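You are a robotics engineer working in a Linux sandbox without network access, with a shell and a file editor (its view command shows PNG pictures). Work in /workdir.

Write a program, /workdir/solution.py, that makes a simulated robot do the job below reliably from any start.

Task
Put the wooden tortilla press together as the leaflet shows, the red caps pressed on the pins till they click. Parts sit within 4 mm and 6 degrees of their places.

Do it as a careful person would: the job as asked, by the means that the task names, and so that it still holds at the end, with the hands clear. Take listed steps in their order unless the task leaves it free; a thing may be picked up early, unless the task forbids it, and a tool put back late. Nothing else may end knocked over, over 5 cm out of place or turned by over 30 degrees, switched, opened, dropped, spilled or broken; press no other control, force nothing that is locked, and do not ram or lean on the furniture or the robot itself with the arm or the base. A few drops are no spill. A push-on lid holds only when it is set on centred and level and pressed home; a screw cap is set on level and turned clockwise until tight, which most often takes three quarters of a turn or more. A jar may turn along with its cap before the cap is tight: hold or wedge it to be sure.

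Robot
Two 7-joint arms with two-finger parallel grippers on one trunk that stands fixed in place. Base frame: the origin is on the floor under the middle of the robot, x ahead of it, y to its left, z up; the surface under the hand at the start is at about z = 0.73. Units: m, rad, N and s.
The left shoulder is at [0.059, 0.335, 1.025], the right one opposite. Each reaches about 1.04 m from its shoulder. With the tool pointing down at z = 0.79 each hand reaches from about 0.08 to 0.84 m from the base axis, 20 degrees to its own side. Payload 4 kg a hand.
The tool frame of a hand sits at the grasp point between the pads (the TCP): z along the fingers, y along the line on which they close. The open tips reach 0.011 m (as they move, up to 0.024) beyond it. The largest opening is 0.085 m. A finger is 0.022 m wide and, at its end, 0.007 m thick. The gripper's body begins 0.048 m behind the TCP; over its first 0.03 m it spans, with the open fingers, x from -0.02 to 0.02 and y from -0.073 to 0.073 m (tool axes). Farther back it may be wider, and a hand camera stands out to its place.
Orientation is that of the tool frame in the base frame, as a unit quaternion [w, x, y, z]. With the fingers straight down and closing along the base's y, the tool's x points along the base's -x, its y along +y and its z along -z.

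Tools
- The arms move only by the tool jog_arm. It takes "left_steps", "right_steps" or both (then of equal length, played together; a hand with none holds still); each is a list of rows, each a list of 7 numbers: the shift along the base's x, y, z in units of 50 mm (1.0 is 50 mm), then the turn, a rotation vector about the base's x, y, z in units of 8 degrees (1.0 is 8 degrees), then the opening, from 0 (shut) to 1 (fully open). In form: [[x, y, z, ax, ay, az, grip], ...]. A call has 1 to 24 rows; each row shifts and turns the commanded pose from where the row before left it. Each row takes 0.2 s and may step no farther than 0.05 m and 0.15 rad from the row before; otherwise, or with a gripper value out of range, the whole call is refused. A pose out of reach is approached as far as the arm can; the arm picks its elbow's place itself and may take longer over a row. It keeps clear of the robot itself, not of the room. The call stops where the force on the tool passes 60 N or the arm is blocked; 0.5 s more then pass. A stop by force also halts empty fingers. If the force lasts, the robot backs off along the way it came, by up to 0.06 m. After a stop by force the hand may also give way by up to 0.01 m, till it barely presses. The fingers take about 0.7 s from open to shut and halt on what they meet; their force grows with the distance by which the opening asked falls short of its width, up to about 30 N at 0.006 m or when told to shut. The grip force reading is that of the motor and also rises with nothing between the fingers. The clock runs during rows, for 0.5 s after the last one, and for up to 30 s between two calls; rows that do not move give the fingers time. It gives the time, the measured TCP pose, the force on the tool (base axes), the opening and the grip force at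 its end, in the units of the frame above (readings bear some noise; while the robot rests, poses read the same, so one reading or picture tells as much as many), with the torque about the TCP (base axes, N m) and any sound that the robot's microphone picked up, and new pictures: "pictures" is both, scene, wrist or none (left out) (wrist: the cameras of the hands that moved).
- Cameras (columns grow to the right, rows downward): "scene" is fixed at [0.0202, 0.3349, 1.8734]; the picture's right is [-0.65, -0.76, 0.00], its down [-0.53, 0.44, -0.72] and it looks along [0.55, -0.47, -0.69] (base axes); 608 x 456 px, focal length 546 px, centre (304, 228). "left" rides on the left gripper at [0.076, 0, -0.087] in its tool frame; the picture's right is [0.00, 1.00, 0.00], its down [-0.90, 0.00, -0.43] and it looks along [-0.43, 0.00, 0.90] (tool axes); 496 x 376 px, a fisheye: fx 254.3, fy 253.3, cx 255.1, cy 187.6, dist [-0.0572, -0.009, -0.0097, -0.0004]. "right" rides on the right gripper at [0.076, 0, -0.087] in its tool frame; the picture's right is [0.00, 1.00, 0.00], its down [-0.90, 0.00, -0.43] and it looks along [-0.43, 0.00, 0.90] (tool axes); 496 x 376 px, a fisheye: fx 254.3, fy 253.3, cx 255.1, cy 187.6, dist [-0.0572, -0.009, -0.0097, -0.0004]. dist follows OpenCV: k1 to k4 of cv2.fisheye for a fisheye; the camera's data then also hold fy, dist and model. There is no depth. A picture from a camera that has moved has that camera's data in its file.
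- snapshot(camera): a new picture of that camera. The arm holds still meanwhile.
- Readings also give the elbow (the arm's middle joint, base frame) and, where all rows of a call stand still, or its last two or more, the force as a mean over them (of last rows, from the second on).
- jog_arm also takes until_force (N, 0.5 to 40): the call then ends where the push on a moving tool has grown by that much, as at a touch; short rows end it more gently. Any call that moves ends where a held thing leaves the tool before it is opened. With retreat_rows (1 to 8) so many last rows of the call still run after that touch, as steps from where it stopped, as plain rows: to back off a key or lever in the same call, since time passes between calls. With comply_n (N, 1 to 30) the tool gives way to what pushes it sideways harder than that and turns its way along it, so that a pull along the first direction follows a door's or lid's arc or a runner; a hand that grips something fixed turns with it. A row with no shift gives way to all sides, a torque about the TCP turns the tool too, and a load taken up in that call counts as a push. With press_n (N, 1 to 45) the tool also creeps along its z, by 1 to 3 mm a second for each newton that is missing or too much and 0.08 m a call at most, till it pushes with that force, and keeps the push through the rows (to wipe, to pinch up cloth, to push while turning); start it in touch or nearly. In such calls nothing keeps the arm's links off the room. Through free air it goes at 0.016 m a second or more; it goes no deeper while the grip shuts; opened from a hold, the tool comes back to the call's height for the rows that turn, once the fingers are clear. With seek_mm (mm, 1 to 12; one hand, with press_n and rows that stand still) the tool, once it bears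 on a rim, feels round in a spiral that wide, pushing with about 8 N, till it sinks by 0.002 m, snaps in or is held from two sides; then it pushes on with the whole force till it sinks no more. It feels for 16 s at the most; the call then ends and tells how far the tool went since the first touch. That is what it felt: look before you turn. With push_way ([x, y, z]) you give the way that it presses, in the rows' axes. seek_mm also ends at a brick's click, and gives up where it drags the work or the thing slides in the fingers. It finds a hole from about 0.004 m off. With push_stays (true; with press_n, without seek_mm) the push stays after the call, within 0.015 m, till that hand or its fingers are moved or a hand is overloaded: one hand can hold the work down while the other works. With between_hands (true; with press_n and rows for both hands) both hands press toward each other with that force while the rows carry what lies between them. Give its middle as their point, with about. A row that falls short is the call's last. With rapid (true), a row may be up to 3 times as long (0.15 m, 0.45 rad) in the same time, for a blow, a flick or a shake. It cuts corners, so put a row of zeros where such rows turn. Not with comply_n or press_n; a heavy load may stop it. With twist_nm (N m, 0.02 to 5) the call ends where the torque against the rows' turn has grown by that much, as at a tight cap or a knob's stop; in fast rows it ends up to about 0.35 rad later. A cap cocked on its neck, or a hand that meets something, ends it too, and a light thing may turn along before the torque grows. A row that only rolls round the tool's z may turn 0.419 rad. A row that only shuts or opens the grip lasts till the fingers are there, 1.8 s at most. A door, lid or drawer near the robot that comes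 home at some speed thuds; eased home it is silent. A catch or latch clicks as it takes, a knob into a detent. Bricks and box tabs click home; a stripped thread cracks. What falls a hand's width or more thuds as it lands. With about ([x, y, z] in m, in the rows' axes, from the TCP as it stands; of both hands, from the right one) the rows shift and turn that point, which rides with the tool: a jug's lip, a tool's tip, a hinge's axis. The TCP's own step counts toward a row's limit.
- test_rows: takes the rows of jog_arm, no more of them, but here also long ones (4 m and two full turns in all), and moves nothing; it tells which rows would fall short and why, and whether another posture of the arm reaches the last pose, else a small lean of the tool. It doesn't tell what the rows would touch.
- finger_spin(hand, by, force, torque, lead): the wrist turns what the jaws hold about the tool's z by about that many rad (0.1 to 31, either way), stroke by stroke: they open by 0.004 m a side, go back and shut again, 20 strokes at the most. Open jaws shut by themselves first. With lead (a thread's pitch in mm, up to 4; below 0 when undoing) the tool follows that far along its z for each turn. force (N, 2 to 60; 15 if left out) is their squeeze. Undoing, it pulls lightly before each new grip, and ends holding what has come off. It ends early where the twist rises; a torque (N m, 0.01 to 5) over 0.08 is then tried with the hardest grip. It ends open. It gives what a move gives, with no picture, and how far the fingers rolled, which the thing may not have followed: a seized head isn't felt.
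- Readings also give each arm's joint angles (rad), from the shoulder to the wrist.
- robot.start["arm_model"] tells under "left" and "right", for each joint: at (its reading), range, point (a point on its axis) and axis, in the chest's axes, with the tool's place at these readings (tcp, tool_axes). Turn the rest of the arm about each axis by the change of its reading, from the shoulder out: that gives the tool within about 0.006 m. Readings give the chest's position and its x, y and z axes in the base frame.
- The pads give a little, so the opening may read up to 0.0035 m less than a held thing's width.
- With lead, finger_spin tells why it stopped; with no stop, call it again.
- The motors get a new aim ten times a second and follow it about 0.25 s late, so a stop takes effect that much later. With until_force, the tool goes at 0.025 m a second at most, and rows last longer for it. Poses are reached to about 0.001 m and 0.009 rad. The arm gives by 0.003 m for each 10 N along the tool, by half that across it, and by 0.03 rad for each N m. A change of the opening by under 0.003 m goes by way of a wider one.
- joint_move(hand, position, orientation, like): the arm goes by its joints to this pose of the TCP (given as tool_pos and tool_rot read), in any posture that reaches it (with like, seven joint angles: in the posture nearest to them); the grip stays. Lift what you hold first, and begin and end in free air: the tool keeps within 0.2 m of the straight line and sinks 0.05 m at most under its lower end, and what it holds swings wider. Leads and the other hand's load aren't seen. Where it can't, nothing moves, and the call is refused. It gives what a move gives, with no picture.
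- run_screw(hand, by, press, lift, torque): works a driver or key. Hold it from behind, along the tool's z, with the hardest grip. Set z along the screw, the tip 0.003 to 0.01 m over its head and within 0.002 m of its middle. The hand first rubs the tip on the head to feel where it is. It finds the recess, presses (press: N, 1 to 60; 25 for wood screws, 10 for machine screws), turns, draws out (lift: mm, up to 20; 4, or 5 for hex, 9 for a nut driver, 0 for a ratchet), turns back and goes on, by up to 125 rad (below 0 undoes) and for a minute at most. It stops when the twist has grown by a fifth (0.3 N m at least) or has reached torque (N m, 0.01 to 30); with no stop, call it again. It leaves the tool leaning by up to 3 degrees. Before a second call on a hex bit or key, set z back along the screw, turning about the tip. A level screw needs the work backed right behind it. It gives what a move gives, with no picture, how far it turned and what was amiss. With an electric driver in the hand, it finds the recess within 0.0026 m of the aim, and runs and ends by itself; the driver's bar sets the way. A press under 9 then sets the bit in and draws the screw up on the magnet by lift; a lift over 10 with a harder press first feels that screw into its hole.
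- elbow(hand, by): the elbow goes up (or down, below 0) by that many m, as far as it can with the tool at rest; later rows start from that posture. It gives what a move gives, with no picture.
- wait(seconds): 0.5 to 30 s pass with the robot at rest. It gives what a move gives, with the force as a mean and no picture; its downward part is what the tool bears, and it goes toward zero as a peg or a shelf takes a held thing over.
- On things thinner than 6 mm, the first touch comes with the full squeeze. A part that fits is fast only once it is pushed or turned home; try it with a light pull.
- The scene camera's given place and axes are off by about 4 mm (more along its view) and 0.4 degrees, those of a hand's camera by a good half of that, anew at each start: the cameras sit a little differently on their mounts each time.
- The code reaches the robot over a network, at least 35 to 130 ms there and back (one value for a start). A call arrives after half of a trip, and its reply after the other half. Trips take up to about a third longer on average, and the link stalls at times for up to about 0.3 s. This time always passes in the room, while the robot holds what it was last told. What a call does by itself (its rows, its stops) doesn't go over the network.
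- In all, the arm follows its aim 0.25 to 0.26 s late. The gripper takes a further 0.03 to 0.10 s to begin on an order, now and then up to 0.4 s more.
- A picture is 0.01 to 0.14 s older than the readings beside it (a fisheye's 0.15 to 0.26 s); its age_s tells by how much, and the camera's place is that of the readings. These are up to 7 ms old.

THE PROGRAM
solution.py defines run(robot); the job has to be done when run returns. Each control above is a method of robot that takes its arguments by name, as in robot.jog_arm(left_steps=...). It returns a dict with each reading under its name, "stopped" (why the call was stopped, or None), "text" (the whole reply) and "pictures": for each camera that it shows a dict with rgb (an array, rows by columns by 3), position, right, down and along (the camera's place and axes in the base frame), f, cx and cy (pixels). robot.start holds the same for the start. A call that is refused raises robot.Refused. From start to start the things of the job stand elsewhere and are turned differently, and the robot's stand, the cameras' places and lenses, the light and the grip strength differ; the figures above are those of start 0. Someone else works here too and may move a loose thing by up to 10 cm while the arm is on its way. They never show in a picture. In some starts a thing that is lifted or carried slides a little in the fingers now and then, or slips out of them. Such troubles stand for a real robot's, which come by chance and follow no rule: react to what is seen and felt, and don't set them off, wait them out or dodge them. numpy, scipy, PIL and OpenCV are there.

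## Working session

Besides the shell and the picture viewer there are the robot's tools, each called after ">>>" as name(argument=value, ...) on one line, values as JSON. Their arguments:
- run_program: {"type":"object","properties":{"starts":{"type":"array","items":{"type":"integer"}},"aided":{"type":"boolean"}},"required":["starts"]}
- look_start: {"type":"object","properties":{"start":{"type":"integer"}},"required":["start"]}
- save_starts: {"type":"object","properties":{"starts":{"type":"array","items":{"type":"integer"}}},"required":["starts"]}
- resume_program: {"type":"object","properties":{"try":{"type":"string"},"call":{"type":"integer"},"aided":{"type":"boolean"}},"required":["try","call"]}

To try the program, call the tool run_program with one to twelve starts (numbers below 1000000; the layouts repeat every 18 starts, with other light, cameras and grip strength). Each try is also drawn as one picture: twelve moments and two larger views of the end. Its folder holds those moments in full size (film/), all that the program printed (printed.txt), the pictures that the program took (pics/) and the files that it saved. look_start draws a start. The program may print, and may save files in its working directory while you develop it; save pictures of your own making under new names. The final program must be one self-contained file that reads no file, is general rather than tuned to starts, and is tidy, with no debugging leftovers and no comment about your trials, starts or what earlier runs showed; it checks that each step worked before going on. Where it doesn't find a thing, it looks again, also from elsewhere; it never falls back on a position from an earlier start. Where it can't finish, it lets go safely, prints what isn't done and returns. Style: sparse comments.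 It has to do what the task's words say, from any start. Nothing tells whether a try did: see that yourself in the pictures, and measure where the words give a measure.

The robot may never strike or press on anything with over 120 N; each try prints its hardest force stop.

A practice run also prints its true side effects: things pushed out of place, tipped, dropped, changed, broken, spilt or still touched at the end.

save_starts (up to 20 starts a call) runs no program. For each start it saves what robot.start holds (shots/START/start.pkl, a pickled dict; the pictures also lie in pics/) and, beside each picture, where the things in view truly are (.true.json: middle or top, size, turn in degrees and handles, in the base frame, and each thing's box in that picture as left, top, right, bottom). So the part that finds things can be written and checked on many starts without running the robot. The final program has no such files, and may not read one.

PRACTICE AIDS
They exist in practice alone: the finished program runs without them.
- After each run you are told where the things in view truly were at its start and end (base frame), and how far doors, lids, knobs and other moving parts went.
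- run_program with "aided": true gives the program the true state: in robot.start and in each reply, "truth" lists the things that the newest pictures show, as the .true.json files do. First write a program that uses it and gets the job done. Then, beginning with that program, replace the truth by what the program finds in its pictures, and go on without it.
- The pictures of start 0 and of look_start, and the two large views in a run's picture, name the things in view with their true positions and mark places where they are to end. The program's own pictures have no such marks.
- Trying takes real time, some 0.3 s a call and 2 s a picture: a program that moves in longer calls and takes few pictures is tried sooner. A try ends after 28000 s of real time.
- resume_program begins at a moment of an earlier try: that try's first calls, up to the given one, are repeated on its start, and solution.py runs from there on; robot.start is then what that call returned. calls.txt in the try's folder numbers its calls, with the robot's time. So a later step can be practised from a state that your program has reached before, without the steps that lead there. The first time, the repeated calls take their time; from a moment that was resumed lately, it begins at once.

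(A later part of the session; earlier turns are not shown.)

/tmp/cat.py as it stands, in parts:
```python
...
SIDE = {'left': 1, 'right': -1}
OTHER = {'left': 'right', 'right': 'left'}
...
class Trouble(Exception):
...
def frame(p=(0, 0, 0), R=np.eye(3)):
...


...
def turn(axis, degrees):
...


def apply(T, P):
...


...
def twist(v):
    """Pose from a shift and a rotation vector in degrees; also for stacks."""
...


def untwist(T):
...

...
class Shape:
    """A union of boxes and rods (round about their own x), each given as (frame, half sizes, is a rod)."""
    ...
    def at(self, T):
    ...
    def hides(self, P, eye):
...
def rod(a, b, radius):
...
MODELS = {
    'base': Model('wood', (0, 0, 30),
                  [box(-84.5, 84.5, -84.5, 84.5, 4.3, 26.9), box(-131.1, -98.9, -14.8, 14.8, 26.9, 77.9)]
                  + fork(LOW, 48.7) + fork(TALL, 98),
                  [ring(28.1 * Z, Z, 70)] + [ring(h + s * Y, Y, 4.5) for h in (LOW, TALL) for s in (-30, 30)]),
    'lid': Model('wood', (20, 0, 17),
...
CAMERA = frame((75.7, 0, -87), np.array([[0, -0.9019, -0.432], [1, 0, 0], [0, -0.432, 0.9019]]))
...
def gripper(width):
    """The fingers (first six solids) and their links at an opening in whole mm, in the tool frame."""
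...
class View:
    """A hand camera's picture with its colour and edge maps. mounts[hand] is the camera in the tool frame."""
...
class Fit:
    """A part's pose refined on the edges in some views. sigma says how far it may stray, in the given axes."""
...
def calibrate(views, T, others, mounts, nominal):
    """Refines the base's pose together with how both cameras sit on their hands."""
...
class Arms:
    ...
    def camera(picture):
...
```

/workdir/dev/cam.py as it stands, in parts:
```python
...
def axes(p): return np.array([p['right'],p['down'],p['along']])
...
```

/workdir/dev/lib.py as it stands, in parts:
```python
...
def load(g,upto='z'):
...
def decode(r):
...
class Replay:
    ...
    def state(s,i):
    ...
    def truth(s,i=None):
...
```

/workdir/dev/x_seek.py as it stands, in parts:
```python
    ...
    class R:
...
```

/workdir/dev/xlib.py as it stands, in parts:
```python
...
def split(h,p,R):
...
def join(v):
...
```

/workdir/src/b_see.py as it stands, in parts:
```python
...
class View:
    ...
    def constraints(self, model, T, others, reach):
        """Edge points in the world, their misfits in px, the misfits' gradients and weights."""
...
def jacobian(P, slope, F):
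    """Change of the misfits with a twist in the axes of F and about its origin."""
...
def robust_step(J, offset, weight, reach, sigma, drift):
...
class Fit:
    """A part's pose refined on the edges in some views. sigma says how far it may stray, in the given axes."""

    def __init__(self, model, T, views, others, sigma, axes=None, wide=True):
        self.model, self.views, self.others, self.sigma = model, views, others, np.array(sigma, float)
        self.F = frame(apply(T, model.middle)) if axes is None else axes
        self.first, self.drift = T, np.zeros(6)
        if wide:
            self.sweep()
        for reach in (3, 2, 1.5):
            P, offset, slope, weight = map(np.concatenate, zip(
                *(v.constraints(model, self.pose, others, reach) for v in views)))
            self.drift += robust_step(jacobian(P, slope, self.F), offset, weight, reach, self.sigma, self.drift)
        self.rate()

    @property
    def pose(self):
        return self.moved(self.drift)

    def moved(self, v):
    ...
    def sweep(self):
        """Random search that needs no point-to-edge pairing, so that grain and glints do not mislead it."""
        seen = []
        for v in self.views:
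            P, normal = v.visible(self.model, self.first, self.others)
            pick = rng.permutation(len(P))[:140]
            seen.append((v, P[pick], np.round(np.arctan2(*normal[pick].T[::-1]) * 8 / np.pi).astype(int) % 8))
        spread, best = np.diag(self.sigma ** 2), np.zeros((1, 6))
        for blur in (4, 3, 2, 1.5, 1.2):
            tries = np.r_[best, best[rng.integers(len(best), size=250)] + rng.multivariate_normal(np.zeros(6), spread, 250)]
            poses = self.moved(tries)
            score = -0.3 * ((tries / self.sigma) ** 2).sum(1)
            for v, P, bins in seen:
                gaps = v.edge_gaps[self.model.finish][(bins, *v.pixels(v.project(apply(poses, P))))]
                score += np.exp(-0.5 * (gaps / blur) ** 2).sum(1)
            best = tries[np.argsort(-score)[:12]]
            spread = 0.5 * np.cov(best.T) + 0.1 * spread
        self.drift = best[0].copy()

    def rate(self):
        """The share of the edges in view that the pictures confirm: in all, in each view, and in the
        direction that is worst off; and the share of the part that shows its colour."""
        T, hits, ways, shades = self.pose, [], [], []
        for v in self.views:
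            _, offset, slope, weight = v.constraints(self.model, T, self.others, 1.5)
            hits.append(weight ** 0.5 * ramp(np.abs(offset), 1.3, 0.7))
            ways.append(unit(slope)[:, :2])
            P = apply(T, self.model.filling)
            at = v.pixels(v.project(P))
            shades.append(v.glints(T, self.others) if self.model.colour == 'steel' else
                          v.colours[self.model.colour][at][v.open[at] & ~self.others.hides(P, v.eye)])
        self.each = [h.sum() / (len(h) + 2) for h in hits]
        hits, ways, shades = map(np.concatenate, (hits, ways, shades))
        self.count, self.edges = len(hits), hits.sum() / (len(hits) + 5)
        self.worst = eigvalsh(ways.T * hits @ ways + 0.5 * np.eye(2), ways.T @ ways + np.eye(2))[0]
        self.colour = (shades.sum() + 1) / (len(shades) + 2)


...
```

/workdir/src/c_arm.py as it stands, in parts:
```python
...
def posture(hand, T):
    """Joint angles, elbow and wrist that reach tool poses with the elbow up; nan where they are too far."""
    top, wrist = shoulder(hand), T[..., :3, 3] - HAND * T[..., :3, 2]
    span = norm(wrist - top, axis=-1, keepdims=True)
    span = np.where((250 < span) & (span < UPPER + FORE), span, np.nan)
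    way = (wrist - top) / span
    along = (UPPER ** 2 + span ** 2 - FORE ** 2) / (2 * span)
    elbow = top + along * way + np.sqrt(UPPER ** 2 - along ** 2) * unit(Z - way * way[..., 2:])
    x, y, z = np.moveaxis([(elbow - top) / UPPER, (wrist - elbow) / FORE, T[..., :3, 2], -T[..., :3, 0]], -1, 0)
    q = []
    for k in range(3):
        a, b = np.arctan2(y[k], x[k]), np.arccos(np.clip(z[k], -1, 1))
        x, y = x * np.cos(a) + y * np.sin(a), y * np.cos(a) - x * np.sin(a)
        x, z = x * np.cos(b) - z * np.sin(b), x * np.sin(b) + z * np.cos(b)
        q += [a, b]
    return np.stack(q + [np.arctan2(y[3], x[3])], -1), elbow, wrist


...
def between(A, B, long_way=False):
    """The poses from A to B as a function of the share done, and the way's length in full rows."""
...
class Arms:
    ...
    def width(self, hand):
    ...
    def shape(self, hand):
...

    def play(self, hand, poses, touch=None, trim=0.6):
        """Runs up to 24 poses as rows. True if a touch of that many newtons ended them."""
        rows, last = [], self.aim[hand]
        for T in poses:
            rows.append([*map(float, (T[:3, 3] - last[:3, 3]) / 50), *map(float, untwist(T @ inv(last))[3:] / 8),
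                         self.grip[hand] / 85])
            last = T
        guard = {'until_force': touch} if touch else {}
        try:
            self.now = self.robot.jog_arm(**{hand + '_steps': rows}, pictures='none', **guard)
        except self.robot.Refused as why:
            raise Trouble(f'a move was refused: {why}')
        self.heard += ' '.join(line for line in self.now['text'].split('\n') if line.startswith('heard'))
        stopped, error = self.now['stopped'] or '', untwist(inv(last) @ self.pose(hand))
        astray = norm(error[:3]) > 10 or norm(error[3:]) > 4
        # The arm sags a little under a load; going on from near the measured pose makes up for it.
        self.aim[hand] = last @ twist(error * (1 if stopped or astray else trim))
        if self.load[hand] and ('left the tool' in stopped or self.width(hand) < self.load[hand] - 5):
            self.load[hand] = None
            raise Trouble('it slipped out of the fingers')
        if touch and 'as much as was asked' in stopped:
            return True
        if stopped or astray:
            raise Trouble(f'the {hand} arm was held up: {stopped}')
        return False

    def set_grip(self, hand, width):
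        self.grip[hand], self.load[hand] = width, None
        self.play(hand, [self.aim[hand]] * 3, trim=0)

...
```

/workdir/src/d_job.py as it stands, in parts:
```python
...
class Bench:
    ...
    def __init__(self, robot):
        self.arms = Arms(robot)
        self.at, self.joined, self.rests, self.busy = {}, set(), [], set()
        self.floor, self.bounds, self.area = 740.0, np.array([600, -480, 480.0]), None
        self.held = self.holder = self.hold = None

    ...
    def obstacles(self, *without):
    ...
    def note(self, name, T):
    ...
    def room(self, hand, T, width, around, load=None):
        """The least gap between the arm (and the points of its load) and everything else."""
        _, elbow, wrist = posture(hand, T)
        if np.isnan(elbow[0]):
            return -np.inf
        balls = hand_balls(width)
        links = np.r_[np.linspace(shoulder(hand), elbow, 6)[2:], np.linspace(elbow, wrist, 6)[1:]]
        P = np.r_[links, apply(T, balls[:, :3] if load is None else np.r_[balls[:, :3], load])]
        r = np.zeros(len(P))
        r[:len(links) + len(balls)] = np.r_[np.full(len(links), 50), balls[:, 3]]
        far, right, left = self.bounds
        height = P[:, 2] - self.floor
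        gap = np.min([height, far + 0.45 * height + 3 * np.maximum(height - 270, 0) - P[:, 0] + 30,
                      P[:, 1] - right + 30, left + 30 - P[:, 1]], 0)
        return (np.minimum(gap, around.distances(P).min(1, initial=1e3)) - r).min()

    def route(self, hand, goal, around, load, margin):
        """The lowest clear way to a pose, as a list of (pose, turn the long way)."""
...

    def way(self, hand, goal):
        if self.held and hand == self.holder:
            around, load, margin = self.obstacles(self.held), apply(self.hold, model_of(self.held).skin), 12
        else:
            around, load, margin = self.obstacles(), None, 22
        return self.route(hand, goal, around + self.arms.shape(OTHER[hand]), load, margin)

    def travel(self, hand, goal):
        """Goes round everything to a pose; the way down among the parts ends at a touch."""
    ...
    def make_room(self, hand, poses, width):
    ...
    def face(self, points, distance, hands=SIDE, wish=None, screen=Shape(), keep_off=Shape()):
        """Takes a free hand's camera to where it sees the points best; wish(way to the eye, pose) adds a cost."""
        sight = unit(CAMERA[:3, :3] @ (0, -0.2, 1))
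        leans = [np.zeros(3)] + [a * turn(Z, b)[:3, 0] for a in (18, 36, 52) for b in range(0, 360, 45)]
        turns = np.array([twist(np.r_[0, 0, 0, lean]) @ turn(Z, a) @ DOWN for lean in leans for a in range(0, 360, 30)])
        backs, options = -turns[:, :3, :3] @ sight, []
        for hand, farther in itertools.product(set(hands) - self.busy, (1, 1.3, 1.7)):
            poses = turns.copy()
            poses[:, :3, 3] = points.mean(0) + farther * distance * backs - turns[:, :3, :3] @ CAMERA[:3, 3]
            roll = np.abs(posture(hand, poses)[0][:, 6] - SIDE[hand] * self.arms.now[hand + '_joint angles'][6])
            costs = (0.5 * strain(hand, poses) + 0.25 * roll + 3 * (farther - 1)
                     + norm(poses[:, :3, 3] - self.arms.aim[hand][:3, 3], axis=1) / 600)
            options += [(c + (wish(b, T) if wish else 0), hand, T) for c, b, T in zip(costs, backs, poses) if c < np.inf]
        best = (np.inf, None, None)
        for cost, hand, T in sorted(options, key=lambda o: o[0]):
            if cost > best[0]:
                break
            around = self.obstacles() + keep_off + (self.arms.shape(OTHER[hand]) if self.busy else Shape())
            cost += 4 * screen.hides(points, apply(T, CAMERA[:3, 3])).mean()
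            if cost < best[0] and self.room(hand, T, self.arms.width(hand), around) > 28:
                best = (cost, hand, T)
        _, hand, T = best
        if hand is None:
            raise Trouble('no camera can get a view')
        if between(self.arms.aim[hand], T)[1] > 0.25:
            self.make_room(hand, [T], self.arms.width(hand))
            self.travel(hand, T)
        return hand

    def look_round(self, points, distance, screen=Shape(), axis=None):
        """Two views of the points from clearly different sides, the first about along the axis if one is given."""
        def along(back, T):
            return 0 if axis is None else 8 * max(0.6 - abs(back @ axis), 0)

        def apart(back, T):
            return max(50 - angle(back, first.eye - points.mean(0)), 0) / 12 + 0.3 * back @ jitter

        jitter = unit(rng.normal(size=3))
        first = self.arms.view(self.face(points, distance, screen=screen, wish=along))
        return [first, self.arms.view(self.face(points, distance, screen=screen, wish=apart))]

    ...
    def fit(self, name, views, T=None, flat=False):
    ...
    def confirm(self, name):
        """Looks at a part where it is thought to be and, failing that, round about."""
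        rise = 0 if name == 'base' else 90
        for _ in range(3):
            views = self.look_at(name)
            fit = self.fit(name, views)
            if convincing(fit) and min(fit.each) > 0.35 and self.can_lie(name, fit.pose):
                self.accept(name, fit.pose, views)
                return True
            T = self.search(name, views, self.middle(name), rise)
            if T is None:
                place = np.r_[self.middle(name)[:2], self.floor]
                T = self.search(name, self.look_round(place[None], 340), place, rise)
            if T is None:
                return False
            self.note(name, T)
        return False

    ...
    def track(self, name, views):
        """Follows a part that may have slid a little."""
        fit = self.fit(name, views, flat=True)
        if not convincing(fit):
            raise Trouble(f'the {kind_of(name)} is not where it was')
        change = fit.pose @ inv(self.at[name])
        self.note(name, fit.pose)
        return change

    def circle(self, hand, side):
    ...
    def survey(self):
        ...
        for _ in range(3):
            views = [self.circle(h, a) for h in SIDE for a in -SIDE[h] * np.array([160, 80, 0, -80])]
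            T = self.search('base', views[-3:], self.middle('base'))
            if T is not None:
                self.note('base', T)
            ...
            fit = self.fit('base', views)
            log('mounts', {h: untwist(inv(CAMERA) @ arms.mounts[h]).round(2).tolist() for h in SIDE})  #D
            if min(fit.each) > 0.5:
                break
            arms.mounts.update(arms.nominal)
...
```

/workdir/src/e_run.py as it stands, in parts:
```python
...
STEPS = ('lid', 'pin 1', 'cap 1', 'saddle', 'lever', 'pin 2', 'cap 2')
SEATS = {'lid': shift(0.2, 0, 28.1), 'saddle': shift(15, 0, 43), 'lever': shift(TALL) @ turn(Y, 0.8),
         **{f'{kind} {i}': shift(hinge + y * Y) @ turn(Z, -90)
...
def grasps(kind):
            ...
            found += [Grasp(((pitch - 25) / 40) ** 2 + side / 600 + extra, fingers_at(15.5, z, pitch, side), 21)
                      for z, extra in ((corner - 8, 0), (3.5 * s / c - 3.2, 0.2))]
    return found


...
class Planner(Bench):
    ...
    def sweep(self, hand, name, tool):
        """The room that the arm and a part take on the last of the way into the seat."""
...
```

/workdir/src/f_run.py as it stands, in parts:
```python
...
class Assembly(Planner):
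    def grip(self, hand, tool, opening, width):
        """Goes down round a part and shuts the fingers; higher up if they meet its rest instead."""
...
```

```bash
cd /workdir; sed -n 219,287p runs/012_start13/log.txt | grep -v "fit base" | cut -c1-175 | head -48; sed -n 300,324p runs/012_start2/log.txt | grep -v "fit base" | cut -c1-175
```

```text
273 574s plan lever left 0.3 [109.6, -0.0, 16.5, -15.7, -0.0, 179.3] [0.0, 0.0, 0.0] [0.0, 0.0, 0.0]
279 594s fit lever n137 e0.92 w0.49 c0.71 each[0.94] (609.3,-95.9,762.1) yaw 0.8 pitch -0.1 roll 0.0 ERR(1.3,0.1,0.1) -0.2 tilt 0 True
286 604s gripped left 28 [-0.1, -0.4, 1.6]
292 614s inhand lever n219 e0.71 w0.64 c0.45 each[0.54, 0.85] (607.2,50.1,883.5) yaw 0.3 pitch -0.7 roll -0.0 ERR(0.2,0.1,0.5) 0.3 tilt 1 [0.1, 0.2, -0.0, 0.0, -0.2, 0.3]
295 616s inhand lever n220 e0.70 w0.64 c0.41 each[0.52, 0.87] (606.7,48.9,870.5) yaw 0.3 pitch -0.7 roll 0.1 ERR(-0.3,-0.1,-0.5) 0.3 tilt 1 [-0.0, 0.1, -0.4, 0.0, 0.0, 0.0]
295 616s misfit lever [0.1, -0.6, 36.8] [0.1, -0.0, -0.2]
300 626s ! jog_arm stopped in row 12 (left hand): the force on the tool changed by as much as was asked; the  []
300 626s eased [-0.4, -0.6, -0.6] [0.03, -0.09, 0.05]
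302 626s inhand lever n201 e0.64 w0.62 c0.50 each[0.57, 0.72] (605.9,50.1,836.3) yaw 0.5 pitch -1.0 roll 0.1 ERR(-0.1,0.1,0.3) -0.5 tilt 1 [0.7, -0.1, 0.6, -0.0, 0.6, 0.0]
302 626s misfit lever [-0.2, -0.0, 3.1] [0.1, 0.3, 0.1]
303 628s ! jog_arm stopped in row 2 (left hand): the force on the tool changed by as much as was asked; the c []
303 628s eased [-0.3, -0.5, 0.5] [0.01, -0.04, 0.05]
305 628s inhand lever n202 e0.63 w0.60 c0.40 each[0.55, 0.72] (605.8,49.9,836.6) yaw 0.5 pitch -0.8 roll 0.1 ERR(-2.2,-0.1,0.6) -0.5 tilt 1 [1.0, -0.0, -0.5, -0.0, -0.2, 0.0]
305 628s misfit lever [-0.4, -0.0, 3.1] [0.1, 0.1, 0.1]
305 628s misfit lever [-0.4, -0.0, 3.1] [0.1, 0.1, 0.1]
309 632s inhand lever n218 e0.70 w0.66 c0.41 each[0.6, 0.8] (608.2,49.8,871.4) yaw 0.5 pitch -0.9 roll -0.0 ERR(0.2,0.8,-0.6) -0.5 tilt 1 [-1.4, 0.1, 0.4, -0.0, -0.1, -0.1]
309 632s misfit lever [1.6, -0.0, 38.1] [0.0, 0.2, -0.0]
314 642s ! jog_arm stopped in row 12 (left hand): the force on the tool changed by as much as was asked; the  []
314 642s eased [0.5, 0.4, 0.5] [-0.01, -0.08, -0.01]
316 642s inhand lever n201 e0.62 w0.59 c0.43 each[0.55, 0.69] (605.3,49.8,836.4) yaw 0.5 pitch -0.7 roll 0.2 ERR(-1.7,-0.2,0.4) -0.5 tilt 0 [1.4, -0.0, -0.5, -0.0, 0.1, 0.1]
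316 642s misfit lever [-0.9, -0.1, 2.4] [0.2, -0.1, 0.1]
317 645s ! jog_arm stopped in row 2 (left hand): the force on the tool changed by as much as was asked; the c []
317 645s eased [0.0, -0.6, 0.1] [0.04, -0.09, 0.0]
319 645s inhand lever n201 e0.60 w0.57 c0.46 each[0.52, 0.69] (605.2,49.7,836.5) yaw 0.6 pitch -0.4 roll -0.0 ERR(-1.8,-0.3,0.5) -0.4 tilt 0 [0.3, -0.0, -0.3, 0.0, -0.2, 0.1]
319 645s misfit lever [-1.0, -0.3, 2.0] [0.0, -0.3, 0.1]
319 645s misfit lever [-1.0, -0.3, 2.0] [0.0, -0.3, 0.1]
323 648s inhand lever n220 e0.69 w0.65 c0.39 each[0.54, 0.83] (607.7,49.3,870.5) yaw 0.2 pitch -0.7 roll -0.4 ERR(-0.3,0.3,0.5) 0.2 tilt 1 [-1.9, 0.0, 0.6, -0.0, -0.3, -0.0]
323 648s misfit lever [1.1, 0.1, 36.6] [-0.4, -0.1, -0.3]
327 655s ! jog_arm stopped in row 5 (left hand): the force on the tool changed by as much as was asked; the c []
327 655s eased [-0.4, -0.6, -0.9] [-0.03, 0.0, 0.01]
329 655s inhand lever n221 e0.72 w0.66 c0.45 each[0.58, 0.84] (606.2,51.0,867.2) yaw 0.4 pitch -1.1 roll 0.1 ERR(0.2,0.0,0.2) 0.4 tilt 1 [0.1, -0.1, 0.1, 0.1, 0.2, 0.1]
329 655s misfit lever [-0.3, 1.3, 34.0] [0.1, 0.3, -0.0]
329 655s misfit lever [-0.3, 1.3, 34.0] [0.1, 0.3, -0.0]
333 658s inhand lever n220 e0.69 w0.66 c0.39 each[0.59, 0.79] (605.9,49.7,871.6) yaw 0.4 pitch -1.3 roll 0.2 ERR(-0.1,-0.3,-0.4) 0.4 tilt 1 [-0.2, 0.0, -0.0, -0.1, 0.4, -0.1]
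333 658s misfit lever [-0.7, -0.1, 38.9] [0.2, 0.5, -0.1]
337 667s ! jog_arm stopped in row 12 (left hand): the force on the tool changed by as much as was asked; the  []
337 667s eased [-0.5, -0.1, 0.3] [0.02, -0.01, 0.05]
339 667s inhand lever n201 e0.60 w0.58 c0.48 each[0.53, 0.68] (605.0,48.9,836.2) yaw 0.8 pitch -0.1 roll 0.1 ERR(-2.0,-0.1,0.2) -0.2 tilt 0 [2.0, -0.1, -0.6, -0.0, -0.0, 0.1]
339 667s misfit lever [-1.3, -1.5, 1.1] [0.1, -0.6, 0.3]
343 673s ! jog_arm stopped in row 2 (left hand): the force on the tool changed by as much as was asked; the c []
343 673s eased [0.5, -1.7, 0.2] [0.04, -0.15, 0.03]
345 673s inhand lever n198 e0.62 w0.60 c0.43 each[0.53, 0.71] (608.1,50.0,836.3) yaw 0.6 pitch -0.5 roll -0.3 ERR(0.1,0.0,0.3) -0.4 tilt 1 [-2.1, 0.0, 0.6, -0.0, 0.1, -0.0]
345 673s misfit lever [1.9, -0.1, 1.9] [-0.3, -0.3, 0.2]
349 680s ! jog_arm stopped in row 2 (left hand): the force on the tool changed by as much as was asked; the c []
349 680s eased [1.7, -2.4, 0.0] [-0.03, 0.02, 0.1]
351 680s inhand lever n201 e0.64 w0.61 c0.49 each[0.56, 0.72] (604.9,50.1,836.2) yaw 0.6 pitch -0.3 roll -0.0 ERR(-1.1,0.1,0.2) -0.4 tilt 0 [1.2, -0.0, -0.1, -0.0, -0.1, -0.0]
351 680s misfit lever [-1.5, 0.2, 1.5] [0.0, -0.4, 0.1]
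355 686s ! jog_arm stopped in row 2 (left hand): the force on the tool changed by as much as was asked; the c []
405 805s eased [-0.1, 0.6, 0.7] [-0.03, -0.08, 0.03]
407 805s inhand lever n200 e0.65 w0.63 c0.69 each[0.61, 0.7] (614.0,128.0,836.6) yaw 0.1 pitch -0.6 roll 0.2 ERR(-0.0,0.0,0.6) 0.1 tilt 0 [-1.2, -0.1, 0.8, -0.1, 0.0, -0.1]
407 805s misfit lever [2.1, 0.2, 1.9] [0.1, -0.2, 0.0]
410 809s eased [-1.6, -1.2, 6.0] [0.01, -0.23, -0.06]
412 809s inhand lever n205 e0.64 w0.61 c0.71 each[0.55, 0.74] (610.1,128.2,836.5) yaw 0.3 pitch -0.4 roll -0.0 ERR(-1.9,0.2,0.5) 0.3 tilt 0 [1.2, 0.1, -0.8, -0.2, -0.1, 0.0]
412 809s misfit lever [-1.8, -0.1, 1.5] [-0.1, -0.3, 0.2]
419 818s fit lever n249 e0.69 w0.64 c0.71 each[0.77, 0.62] (613.8,128.9,836.6) yaw 0.0 pitch -0.5 roll 1.8 ERR(0.8,0.9,0.6) 0.0 tilt 0 False
419 818s misfit lever [2.0, 0.9, 1.8] [1.8, -0.2, 0.0]
419 818s misfit lever [2.0, 0.9, 1.8] [1.8, -0.2, 0.0]
428 850s fit lever n411 e0.46 w0.46 c0.84 each[0.49, 0.44] (611.6,128.3,836.9) yaw 0.5 pitch -1.1 roll 1.8 ERR(-1.4,0.3,0.9) 0.5 tilt 0 False
433 864s fit lever n363 e0.66 w0.63 c0.76 each[0.58, 0.72] (612.6,128.4,836.0) yaw 0.4 pitch 0.0 roll 1.7 ERR(-0.4,0.4,-0.0) 0.4 tilt 0 False
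433 864s located lever (612.6,128.4,836.0) yaw 0.4 pitch 0.0 roll 1.7 ERR(-0.4,0.4,-0.0) 0.4 tilt 0
433 864s plan lever right 0.3 [109.6, -0.0, 16.5, -15.7, -0.0, 179.3] [0.0, 0.0, 0.0] [0.0, 0.0, 0.0]
440 888s fit lever n137 e0.66 w0.43 c0.75 each[0.67] (612.8,128.7,836.0) yaw 0.1 pitch 0.0 roll 1.7 ERR(-0.2,0.7,-0.0) 0.1 tilt 0 True
440 888s TROUBLE lever the lever is not where it was
449 919s located base (609.7,128.3,797.1) yaw 0.2 pitch 0.1 roll -0.1 ERR(-0.3,0.3,0.1) 0.2 tilt 0
449 919s misfit lever [1.5, -0.2, -0.2] [1.8, -0.7, 0.1]
455 934s fit lever n411 e0.60 w0.57 c0.80 each[0.54, 0.66] (613.0,128.6,836.6) yaw 0.5 pitch 0.1 roll 2.3 ERR(-0.0,0.6,0.6) 0.5 tilt 0 False
455 934s misfit lever [0.8, -0.5, 0.2] [2.4, -0.8, 0.4]
455 934s DONE lever (613.0,128.6,836.6) yaw 0.5 pitch 0.1 roll 2.3 ERR(-0.0,0.6,0.6) 0.5 tilt 0
```

```bash
cd /workdir; cp -r src /tmp/src_v1; python - <<'EOF'
import re
def sub(f,a,b):
    s=open(f).read(); assert s.count(a)==1,(f,a,s.count(a)); open(f,'w').write(s.replace(a,b))
B='src/b_see.py'; C='src/c_arm.py'; D='src/d_job.py'; E='src/e_run.py'
sub(B,'''    """A part's pose refined on the edges in some views. sigma says how far it may stray, in the given axes."""
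''','''    """A part's pose refined on the edges in some views. sigma says how far it may stray, in the given axes.
    Each view may also be off by a small shift of its own, mostly along its line of sight."""
''')
sub(B,'''        self.first, self.drift = T, np.zeros(6)
        if wide:
            self.sweep()
        for reach in (3, 2, 1.5):
            P, offset, slope, weight = map(np.concatenate, zip(
                *(v.constraints(model, self.pose, others, reach) for v in views)))
            self.drift += robust_step(jacobian(P, slope, self.F), offset, weight, reach, self.sigma, self.drift)
        self.rate()

    @property
    def pose(self):
        return self.moved(self.drift)
''','''        self.first, self.drift = T, np.zeros(6 + 3 * len(views))
        self.sights = [rod(v.eye, self.F[:3, 3], 0)[0][:3, :3] for v in views]
        doubts = np.outer([0.15 + 0.0025 * norm(v.eye - self.F[:3, 3]) for v in views], (4, 1, 1))
        self.sweep()
        for reach in (3, 2, 1.5):
            rows = []
            for k, v in enumerate(views):
                P, offset, slope, weight = v.constraints(model, self.shift(k) @ self.pose, others, reach)
                J = np.zeros((len(P), len(self.drift)))
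                J[:, :6], J[:, 6 + 3 * k:9 + 3 * k] = jacobian(P, slope, self.F), slope @ self.sights[k]
                rows.append((J, offset, weight))
            self.drift += robust_step(*map(np.concatenate, zip(*rows)), reach, np.r_[sigma, doubts.ravel()], self.drift)
        self.rate()

    @property
    def pose(self):
        return self.moved(self.drift[:6])

    def shift(self, k):
        return shift(self.sights[k] @ self.drift[6 + 3 * k:9 + 3 * k])
''')
sub(B,"axes=None, wide=True):","axes=None):")
sub(B,"self.drift = best[0].copy()","self.drift[:6] = best[0]")
sub(B,'''        T, hits, ways, shades = self.pose, [], [], []
        for v in self.views:
''','''        hits, ways, shades = [], [], []
        for k, v in enumerate(self.views):
            T = self.shift(k) @ self.pose
''')
sub(C,'''    q = []
    for k in range(3):
        a, b = np.arctan2(y[k], x[k]), np.arccos(np.clip(z[k], -1, 1))
        x, y = x * np.cos(a) + y * np.sin(a), y * np.cos(a) - x * np.sin(a)
''','''    q = []
    for k in range(3):
        a = np.arctan2(y[k], x[k]) if k else np.arctan2(way[..., 1], way[..., 0])
        x, y = x * np.cos(a) + y * np.sin(a), y * np.cos(a) - x * np.sin(a)
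        b = np.arctan2(x[k], z[k])
''')
s=open(C).read(); a=s.index("    def play(self"); b=s.index("    def set_grip")
s=s[:a]+'''    def jog(self, hand, rows, **options):
        """Runs rows and returns why they were stopped, if they were."""
        try:
            self.now = self.robot.jog_arm(**{hand + '_steps': [[*map(float, row), self.grip[hand] / 85] for row in rows]},
                                          pictures='none', **options)
        except self.robot.Refused as why:
            raise Trouble(f'a move was refused: {why}')
        self.heard += ' '.join(line for line in self.now['text'].split('\\n') if line.startswith('heard'))
        stopped = self.now['stopped'] or ''
        self.aim[hand] = self.pose(hand)
        if self.load[hand] and ('left the tool' in stopped or self.width(hand) < self.load[hand] - 5):
            self.load[hand] = None
            raise Trouble('it slipped out of the fingers')
        return stopped

    def play(self, hand, poses, touch=None, trim=0.6):
        """Goes through up to 24 poses. True if a touch of that many newtons ended the move."""
        rows = [np.r_[(B - A)[:3, 3] / 50, untwist(B @ inv(A))[3:] / 8] for A, B in zip([self.aim[hand]] + poses, poses)]
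        stopped = self.jog(hand, rows, **({'until_force': touch} if touch else {}))
        if touch and 'as much as was asked' in stopped:
            return True
        error = untwist(inv(poses[-1]) @ self.pose(hand))
        if stopped or norm(error[:3]) > 10 or norm(error[3:]) > 4:
            raise Trouble(f'the {hand} arm was held up: {stopped}')
        # The arm sags a little under a load; going on from near the measured pose makes up for it.
        self.aim[hand] = poses[-1] @ twist(error * trim)
        return False

    def feel(self, hand, way, force):
        """Presses lightly along a way, feels round for the opening and goes on into it."""
        self.jog(hand, np.zeros((3, 6)), press_n=force, seek_mm=4, push_way=way.tolist())

'''+s[b:]
open(C,'w').write(s)
sub(C,'''        for _ in range(3):
            error = untwist(inv(goal) @ self.pose(hand))
            if norm(error[:3]) < 0.7 and norm(error[3:]) < 0.35:''','''        for _ in range(2):
            error = untwist(inv(goal) @ self.pose(hand))
            if norm(error[:3]) < 1.1 and norm(error[3:]) < 0.5:''')
sub(D,"np.array([600, -480, 480.0])","np.array([600, -200, 480.0])")
sub(D,"P[:, 1] - right + 30, left","P[:, 1] - right + 30 + 3 * np.maximum(height - 200, 0), left")
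sub(D,'''    def way(self, hand, goal):
''','''    def way(self, hand, goal, alone=False):
''')
sub(D,"return self.route(hand, goal, around + self.arms.shape(OTHER[hand]), load, margin)","return self.route(hand, goal, around if alone else around + self.arms.shape(OTHER[hand]), load, margin)")
s=open(D).read(); a=s.index("        best = (np.inf, None, None)\n"); b=s.index("    def look_round")
s=s[:a]+'''        options.sort(key=lambda o: o[0])
        around, ranked = self.obstacles() + keep_off, []
        for hand in self.busy:
            around += self.arms.shape(hand)
        for _ in range(12):
            while options and not (ranked and ranked[0][0] < options[0][0]):
                cost, hand, T = options.pop(0)
                if self.room(hand, T, self.arms.width(hand), around) > 28:
                    ranked.append((cost + 4 * screen.hides(points, apply(T, CAMERA[:3, 3])).mean(), hand, T))
                    ranked.sort(key=lambda o: o[0])
            if not ranked:
                break
            _, hand, T = ranked.pop(0)
            if between(self.arms.aim[hand], T)[1] < 0.25:
                return hand
            if self.way(hand, T, alone=not self.busy):
                self.make_room(hand, [T], self.arms.width(hand))
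                self.travel(hand, T)
                return hand
        raise Trouble('no camera can get a view')

'''+s[b:]
open(D,'w').write(s)
sub(D,'''        change = fit.pose @ inv(self.at[name])
        self.note(name, fit.pose)
        return change
''','''        change = fit.pose @ inv(self.at[name])
        self.note(name, fit.pose)
        return change, fit
''')
sub(D,"if min(fit.each) > 0.5:","if fit.edges > 0.6 and sorted(fit.each)[1] > 0.5:")
sub(E,"turn(Y, 0.8)","turn(Y, 0.5)")
sub(E,"(3.5 * s / c - 3.2, 0.2)","(3.5 * s / c - 2.4, 0.2)")
EOF
sed -n 1,3p src/f_run.py; grep -n "pin 1 the pin is not" -B2 runs/012_start13/log.txt | cut -c1-170; grep -n " fit base" runs/012_start2/log.txt | head -20 | grep "each\[.*,.*,.*,.*,.*,.*\]" | cut -c1-200
```

```text
# ---------------------------------------------------------------- assembling

NUDGES = ((0, 0), (0, 0), (1.2, 0), (-1.2, 0), (0, 1.2), (0, -1.2))
108-81 180s plan pin 1 right 0.3 [-1.6, 0.0, 12.5, -0.0, 10.0, 0.0] [0.0, 0.0, 0.0] [20.0, 0.0, 0.0]
109-88 204s fit pin 1 n183 e0.52 w0.49 c0.94 each[0.53] (693.6,-213.1,761.0) yaw -88.3 pitch -0.0 roll -0.0 ERR(0.6,-1.1,-1.0) True
110:88 204s TROUBLE pin 1 the pin is not where it was
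17:21 50s fit base n4968 e0.77 w0.75 c0.90 each[0.87, 0.84, 0.85, 0.77, 0.86, 0.76, 0.86, 0.4] (610.6,128.6,796.7) yaw 0.2 pitch 0.2 roll -0.1 ERR(0.6,0.6,-0.3) 0.2 tilt 0 False
```

```bash
cd /workdir; cat > dev/r7.py <<'EOF'
exec(open('/workdir/dev/lib.py').read()); load(globals(),'d')
for run in sys.argv[1:]:
    rp=Replay(globals(),run); D=[]
    for i in rp.snaps:
        rp.state(i); h=rp.R[i][1]['camera']; p=rp.R[i][2]['pictures'][h]
        T=rp.arms.camera(p)@inv(rp.arms.nominal[h]); d=untwist(inv(rp.arms.pose(h))@T)
        D.append((i,norm(d[:3]),norm(d[3:]),rp.R[i][2].get('time',0)-rp.arms.now['time'],rp.R[i-1][0]))
    a=np.array([d[1:4] for d in D]); print(run,list(rp.R[i][2]),np.percentile(a,(10,50,90,100),axis=0).round(2).T)
    print([(d[0],round(d[1],1),round(d[2],2),round(d[3],2),d[4]) for d in D if d[1]>.6 or d[0]==21][:12])
EOF
python dev/r7.py 012_start2 012_start13; sed -n 18,23p runs/012_start2/calls.txt
```

```text
012_start2 ['stopped', 'text', 'taken', 'truth', 'pictures'] [[ 6.90000e-01  1.36000e+00  2.89000e+00  3.37000e+00]
 [ 9.00000e-02  1.70000e-01  2.50000e-01  3.20000e-01]
 [-1.00144e+03 -5.00800e+02 -1.36520e+02 -6.10000e+00]]
[(2, np.float64(0.9), np.float64(0.11), -6.1, 'jog_arm'), (4, np.float64(1.4), np.float64(0.26), -10.9, 'jog_arm'), (7, np.float64(2.0), np.float64(0.23), -18.2, 'jog_arm'), (10, np.float64(1.6), np.float64(0.16), -25.2, 'jog_arm'), (13, np.float64(1.6), np.float64(0.09), -32.1, 'jog_arm'), (15, np.float64(1.6), np.float64(0.18), -36.4, 'jog_arm'), (18, np.float64(1.8), np.float64(0.27), -43.3, 'jog_arm'), (21, np.float64(0.7), np.float64(0.21), -50.2, 'jog_arm'), (26, np.float64(0.6), np.float64(0.13), -75.8, 'jog_arm'), (28, np.float64(1.6), np.float64(0.14), -80.6, 'jog_arm'), (31, np.float64(1.5), np.float64(0.09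), -87.9, 'jog_arm'), (34, np.float64(1.3), np.float64(0.13), -94.8, 'jog_arm')]
012_start13 ['stopped', 'text', 'taken', 'truth', 'pictures'] [[ 4.4000e-01  1.5100e+00  2.1700e+00  2.4100e+00]
 [ 4.0000e-02  8.0000e-02  1.4000e-01  1.9000e-01]
 [-9.7364e+02 -5.6950e+02 -1.3428e+02 -6.0000e+00]]
[(4, np.float64(0.8), np.float64(0.14), -10.4, 'jog_arm'), (7, np.float64(1.6), np.float64(0.05), -17.3, 'jog_arm'), (10, np.float64(1.6), np.float64(0.04), -24.4, 'jog_arm'), (14, np.float64(0.7), np.float64(0.08), -34.0, 'elbow'), (16, np.float64(1.5), np.float64(0.13), -38.5, 'jog_arm'), (19, np.float64(1.9), np.float64(0.1), -45.5, 'jog_arm'), (22, np.float64(1.0), np.float64(0.11), -52.7, 'jog_arm'), (24, np.float64(1.3), np.float64(0.16), -79.6, 'jog_arm'), (27, np.float64(1.3), np.float64(0.06), -87.1, 'jog_arm'), (32, np.float64(1.0), np.float64(0.17), -100.7, 'jog_arm'), (44, np.float64(1.7), np.float64(0.07), -123.4, 'jog_arm'), (45, np.float64(1.2), np.float64(0.12), -123.4, 'snapshot')]
18 43.4 s snapshot
19 46.9 s jog_arm
20 50.2 s jog_arm
21 50.2 s snapshot
22 61.1 s jog_arm
23 66.2 s jog_arm
```

```bash
cd /workdir; cat > dev/r8.py <<'EOF'
exec(open('/workdir/dev/lib.py').read()); load(globals(),'d')
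from scipy.optimize import least_squares
for run in sys.argv[1:]:
    rp=Replay(globals(),run)
    for H in SIDE:
        D=[]
        for i in rp.snaps:
            rp.state(i); h=rp.R[i][1]['camera']
            if h==H: D.append((rp.arms.pose(h),rp.arms.camera(rp.R[i][2]['pictures'][h])))
        def res(x):
            out=[]
            for T,C in D:
                R=twist(np.r_[0,0,0,x[9:12]])[:3,:3]@T[:3,:3]; Q=frame(T[:3,3]+x[6:9],R)@CAMERA@twist(x[:6]); out.append(untwist(inv(Q)@C))
            return np.array(out)
        r=least_squares(lambda x:(res(x)*(1,1,1,3,3,3)).ravel(),np.zeros(12))
        print(run,H,len(D),'mount',r.x[:6].round(2),'basefixed',r.x[6:].round(2),'rms',res(r.x).std(0).round(2))
print(rp.R[i][2]['pictures'][h]['position'],rp.R[i][2]['pictures'][h]['right'],rp.R[i][2]['text'][:300],rp.R[i][2]['taken'])
EOF
python dev/r8.py 012_start2 012_start13 011_start1; sed -n 1,40p dev/calfit.py | cut -c1-200 | head -30
```

```text
012_start2 left 76 mount [-0.14  0.09 -0.12  0.11  0.01  0.  ] basefixed [-0.61  0.38  0.95  0.02 -0.08 -0.03] rms [0.18 0.21 0.22 0.05 0.05 0.05]
012_start2 right 77 mount [-0.11  0.04  0.05  0.12  0.02 -0.  ] basefixed [ 0.59 -0.82  1.35  0.03 -0.09 -0.05] rms [0.22 0.2  0.18 0.05 0.05 0.05]
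012_start13 left 82 mount [ 0.04 -0.21  0.06  0.1   0.03 -0.06] basefixed [-0.69 -0.33  1.09  0.01 -0.02  0.03] rms [0.2  0.21 0.2  0.04 0.06 0.05]
012_start13 right 67 mount [ 0.13 -0.01  0.05  0.13 -0.01  0.01] basefixed [ 0.96 -0.    1.24  0.    0.    0.09] rms [0.18 0.17 0.17 0.05 0.04 0.05]
011_start1 left 14 mount [-0.03  0.12 -0.13  0.11 -0.01 -0.  ] basefixed [ 0.44 -0.61  0.8   0.01 -0.   -0.05] rms [0.14 0.21 0.19 0.06 0.06 0.03]
011_start1 right 22 mount [ 0.05  0.03 -0.02  0.12 -0.03  0.03] basefixed [-0.03  0.84  1.06 -0.    0.01  0.  ] rms [0.2  0.17 0.14 0.04 0.05 0.04]
[ 0.6269 -0.3114  0.8992] [-0.9037  0.0997 -0.4163] taken 
import numpy as np, cv2, pickle
from scipy.spatial.transform import Rotation as Rot
from scipy.optimize import least_squares
from cam import *
from orth import mont
from xlib import rz
def prims(name,D):
    g=D
    B=lambda x0,x1,y0,y1,z0,z1:('box',np.array([x0,y0,z0])/1e3,np.array([x1,y1,z1])/1e3)
    def C(ax,c,a0,a1,r,t='cyl'):
        lo=np.array(c,float); hi=lo.copy(); lo[ax]=a0; hi[ax]=a1
        return (t,lo/1e3,hi/1e3,ax,r/1e3)
    if name=='base':
        P=[B(-g['px'],g['px'],-g['py'],g['py'],g['b0'],g['pz']),B(-g['ex'],-g['px'],-g['fy'],g['fy'],g['b0'],g['pz']),B(g['px'],g['ex'],-g['fy'],g['fy'],g['b0'],g['sz']),C(2,(0,0,0),g['dz'],g['dz'],g[
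        for s,hx,hz,bz in((1,g['hx'],g['hz'],g['hb']),(-1,g['tx'],g['tz'],g['tb'])):
            a,b=sorted((s*g['bx'],s*g['ex'])); P.append(B(a,b,-g['fy'],g['fy'],g['pz'],bz))
            for y0,y1 in((g['gy'],g['ey']),(-g['ey'],-g['gy'])):
                P+=[C(1,(s*hx,0,hz),y0,y1,g['er']),B(s*hx-g['er']+.3,s*hx+g['er']-.3,y0,y1,g['pz'],hz-9)]
            for y in (g['ey'],-g['ey']): P.append(C(1,(s*hx,0,hz),y,y,g['hr'],'ring'))
        P.append(B(-g['tx']-g['er']+.3,-g['tx']+g['er']-.3,-g['gy'],g['gy'],g['pz'],g['tf']))
        return P
    if name=='lid':
        P=[B(-g['lx'],g['lx'],-g['ly'],g['ly'],0,g['lz']),B(-g['r0'],g['lx'],-g['ry'],g['ry'],g['lz'],g['rz']),B(g['lx'],g['kx']-6,-g['ry'],g['ry'],g['nz'],g['rz']),C(1,(g['kx'],0,g['kz']),-g['ry'],g[
        for y in (g['ry'],-g['ry']): P.append(C(1,(g['kx'],0,g['kz']),y,y,g['khr'],'ring'))
        for x in (g['g0'],g['g1']): P.append(C(2,(x,0,0),g['rz'],43,4))
        return P
    if name=='lever':
        P=[C(1,(0,0,0),-g['vy'],g['vy'],g['vr']),B(10,g['v1'],-g['vy'],g['vy'],-g['vb'],g['vt']),B(g['v1'],g['v2'],-g['wy'],g['wy'],-g['wz'],g['wz'])]
        for y in (g['vy'],-g['vy']): P.append(C(1,(0,0,0),y,y,g['vh'],'ring'))
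        return P
```

```bash
cd /workdir; cat > dev/r9.py <<'EOF'
exec(open('/workdir/dev/lib.py').read()); load(globals(),'d')
C0=CAMERA@turn(X,0.115)
for run in sys.argv[1:]:
  for mode in ('reading','picture'):
    rp=Replay(globals(),run); mounts={h:C0.copy() for h in SIDE}; nom=dict(mounts)
    def view(i):
        rp.state(i); h=rp.R[i][1]['camera']; p=decode(rp.R[i][2])['pictures'][h]; T=rp.arms.camera(p)@inv(C0)
        if mode=='reading': T[:3,3]=rp.arms.pose(h)[:3,3]
        return View(p,h,T,mounts,gripper(rp.arms.width(h)).at(T)+rp.arms.shape(OTHER[h]))
    V=[view(i) for i in rp.snaps[:8]]; B0=dict(rp.truth(rp.snaps[0]))['base']
    B=calibrate(V,B0,Shape(),mounts,nom); B=calibrate(V,B,Shape(),mounts,nom)
    f=Fit(MODELS['base'],B,V,Shape(),(1,1,1,.2,.2,.2))
    print(run,mode,'base err',untwist(inv(B0)@B).round(2),{h:untwist(inv(C0)@mounts[h]).round(2).tolist() for h in SIDE},np.round(f.each,2))
    out={h:[] for h in SIDE}
    for i in rp.snaps[8:60]:
        tr=dict(rp.truth(i))
        if 'base' not in tr or norm(tr['base']-B0)>.01: continue
        v=view(i); others=sum((MODELS[k].shape.at(t) for k,t in tr.items() if k in('lid','lever','saddle')),Shape())
        f=Fit(MODELS['base'],B,[v],others,(.01,)*6)
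        if f.count>200: out[v.hand].append(f.drift[7:9])
    print('   ',{h:(len(o),np.sqrt((np.array(o)**2).sum(1).mean()).round(2)) for h,o in out.items() if o})
EOF
python dev/r9.py 012_start2 012_start13 011_start1 011_start11
```

```text
012_start2 reading base err [ 0.77  0.59 -0.4  -0.05 -0.18  0.18] {'left': [-0.51, -0.56, -0.86, -0.34, -0.3, 0.05], 'right': [-2.14, -0.41, -3.06, -0.26, 0.39, -0.08]} [0.87 0.84 0.85 0.8  0.88 0.87 0.87 0.85]
    {'left': (6, np.float64(0.64)), 'right': (10, np.float64(0.57))}
012_start2 picture base err [ 0.46  0.81  0.15 -0.03 -0.13  0.22] {'left': [-0.78, -1.06, -0.38, -0.33, -0.21, 0.04], 'right': [-1.34, -1.09, -3.7, -0.18, 0.25, -0.13]} [0.87 0.84 0.85 0.8  0.89 0.86 0.87 0.86]
    {'left': (6, np.float64(0.83)), 'right': (10, np.float64(1.5))}
012_start13 reading base err [-0.07 -0.08 -1.1  -0.02 -0.07 -0.25] {'left': [1.17, 1.68, -4.1, -0.19, 0.39, 0.04], 'right': [1.2, -0.26, -6.02, -0.34, 0.05, 0.03]} [0.87 0.8  0.93 0.77 0.9  0.84 0.94 0.88]
    {'left': (11, np.float64(0.78)), 'right': (8, np.float64(0.43))}
012_start13 picture base err [-0.01 -0.17  2.35 -0.03 -0.1  -0.4 ] {'left': [0.63, 3.59, -5.63, -0.13, 0.37, 0.2], 'right': [1.41, 0.72, -8.28, -0.43, -0.01, 0.12]} [0.87 0.8  0.93 0.77 0.91 0.84 0.94 0.88]
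    {'left': (10, np.float64(0.58)), 'right': (8, np.float64(1.01))}
011_start1 reading base err [ 0.37 -1.88  0.13 -1.71 -0.07 -0.4 ] {'left': [2.25, -0.71, 5.09, 0.01, 0.07, -0.08], 'right': [-0.06, 0.76, -0.23, -0.21, -0.09, -0.12]} [0.86 0.87 0.83 0.88 0.9  0.87 0.84 0.9 ]
    {'left': (3, np.float64(0.75)), 'right': (10, np.float64(0.96))}
011_start1 picture base err [ 0.34 -1.76  4.72 -1.71 -0.08 -0.4 ] {'left': [0.91, 1.35, 2.48, -0.05, 0.27, -0.08], 'right': [0.05, 2.76, -3.14, -0.28, -0.08, -0.11]} [0.86 0.81 0.83 0.88 0.9  0.88 0.84 0.9 ]
    {'left': (3, np.float64(0.92)), 'right': (8, np.float64(1.28))}
011_start11 reading base err [ 0.01  0.52 -0.49  0.09 -0.05  0.63] {'left': [0.25, 0.61, 2.56, -0.4, 0.13, -0.2], 'right': [-0.08, -1.11, 0.82, -0.34, 0.09, -0.21]} [0.86 0.84 0.84 0.77 0.9  0.93 0.87 0.89]
    {'left': (9, np.float64(0.97)), 'right': (7, np.float64(0.68))}
011_start11 picture base err [ 0.19  0.76 -2.37  0.09 -0.02  0.58] {'left': [-0.05, -1.23, 4.77, -0.37, 0.16, -0.17], 'right': [-0.46, -2.62, 3.8, -0.36, 0.05, -0.18]} [0.86 0.84 0.84 0.77 0.9  0.93 0.87 0.88]
    {'left': (10, np.float64(1.69)), 'right': (7, np.float64(1.14))}
```

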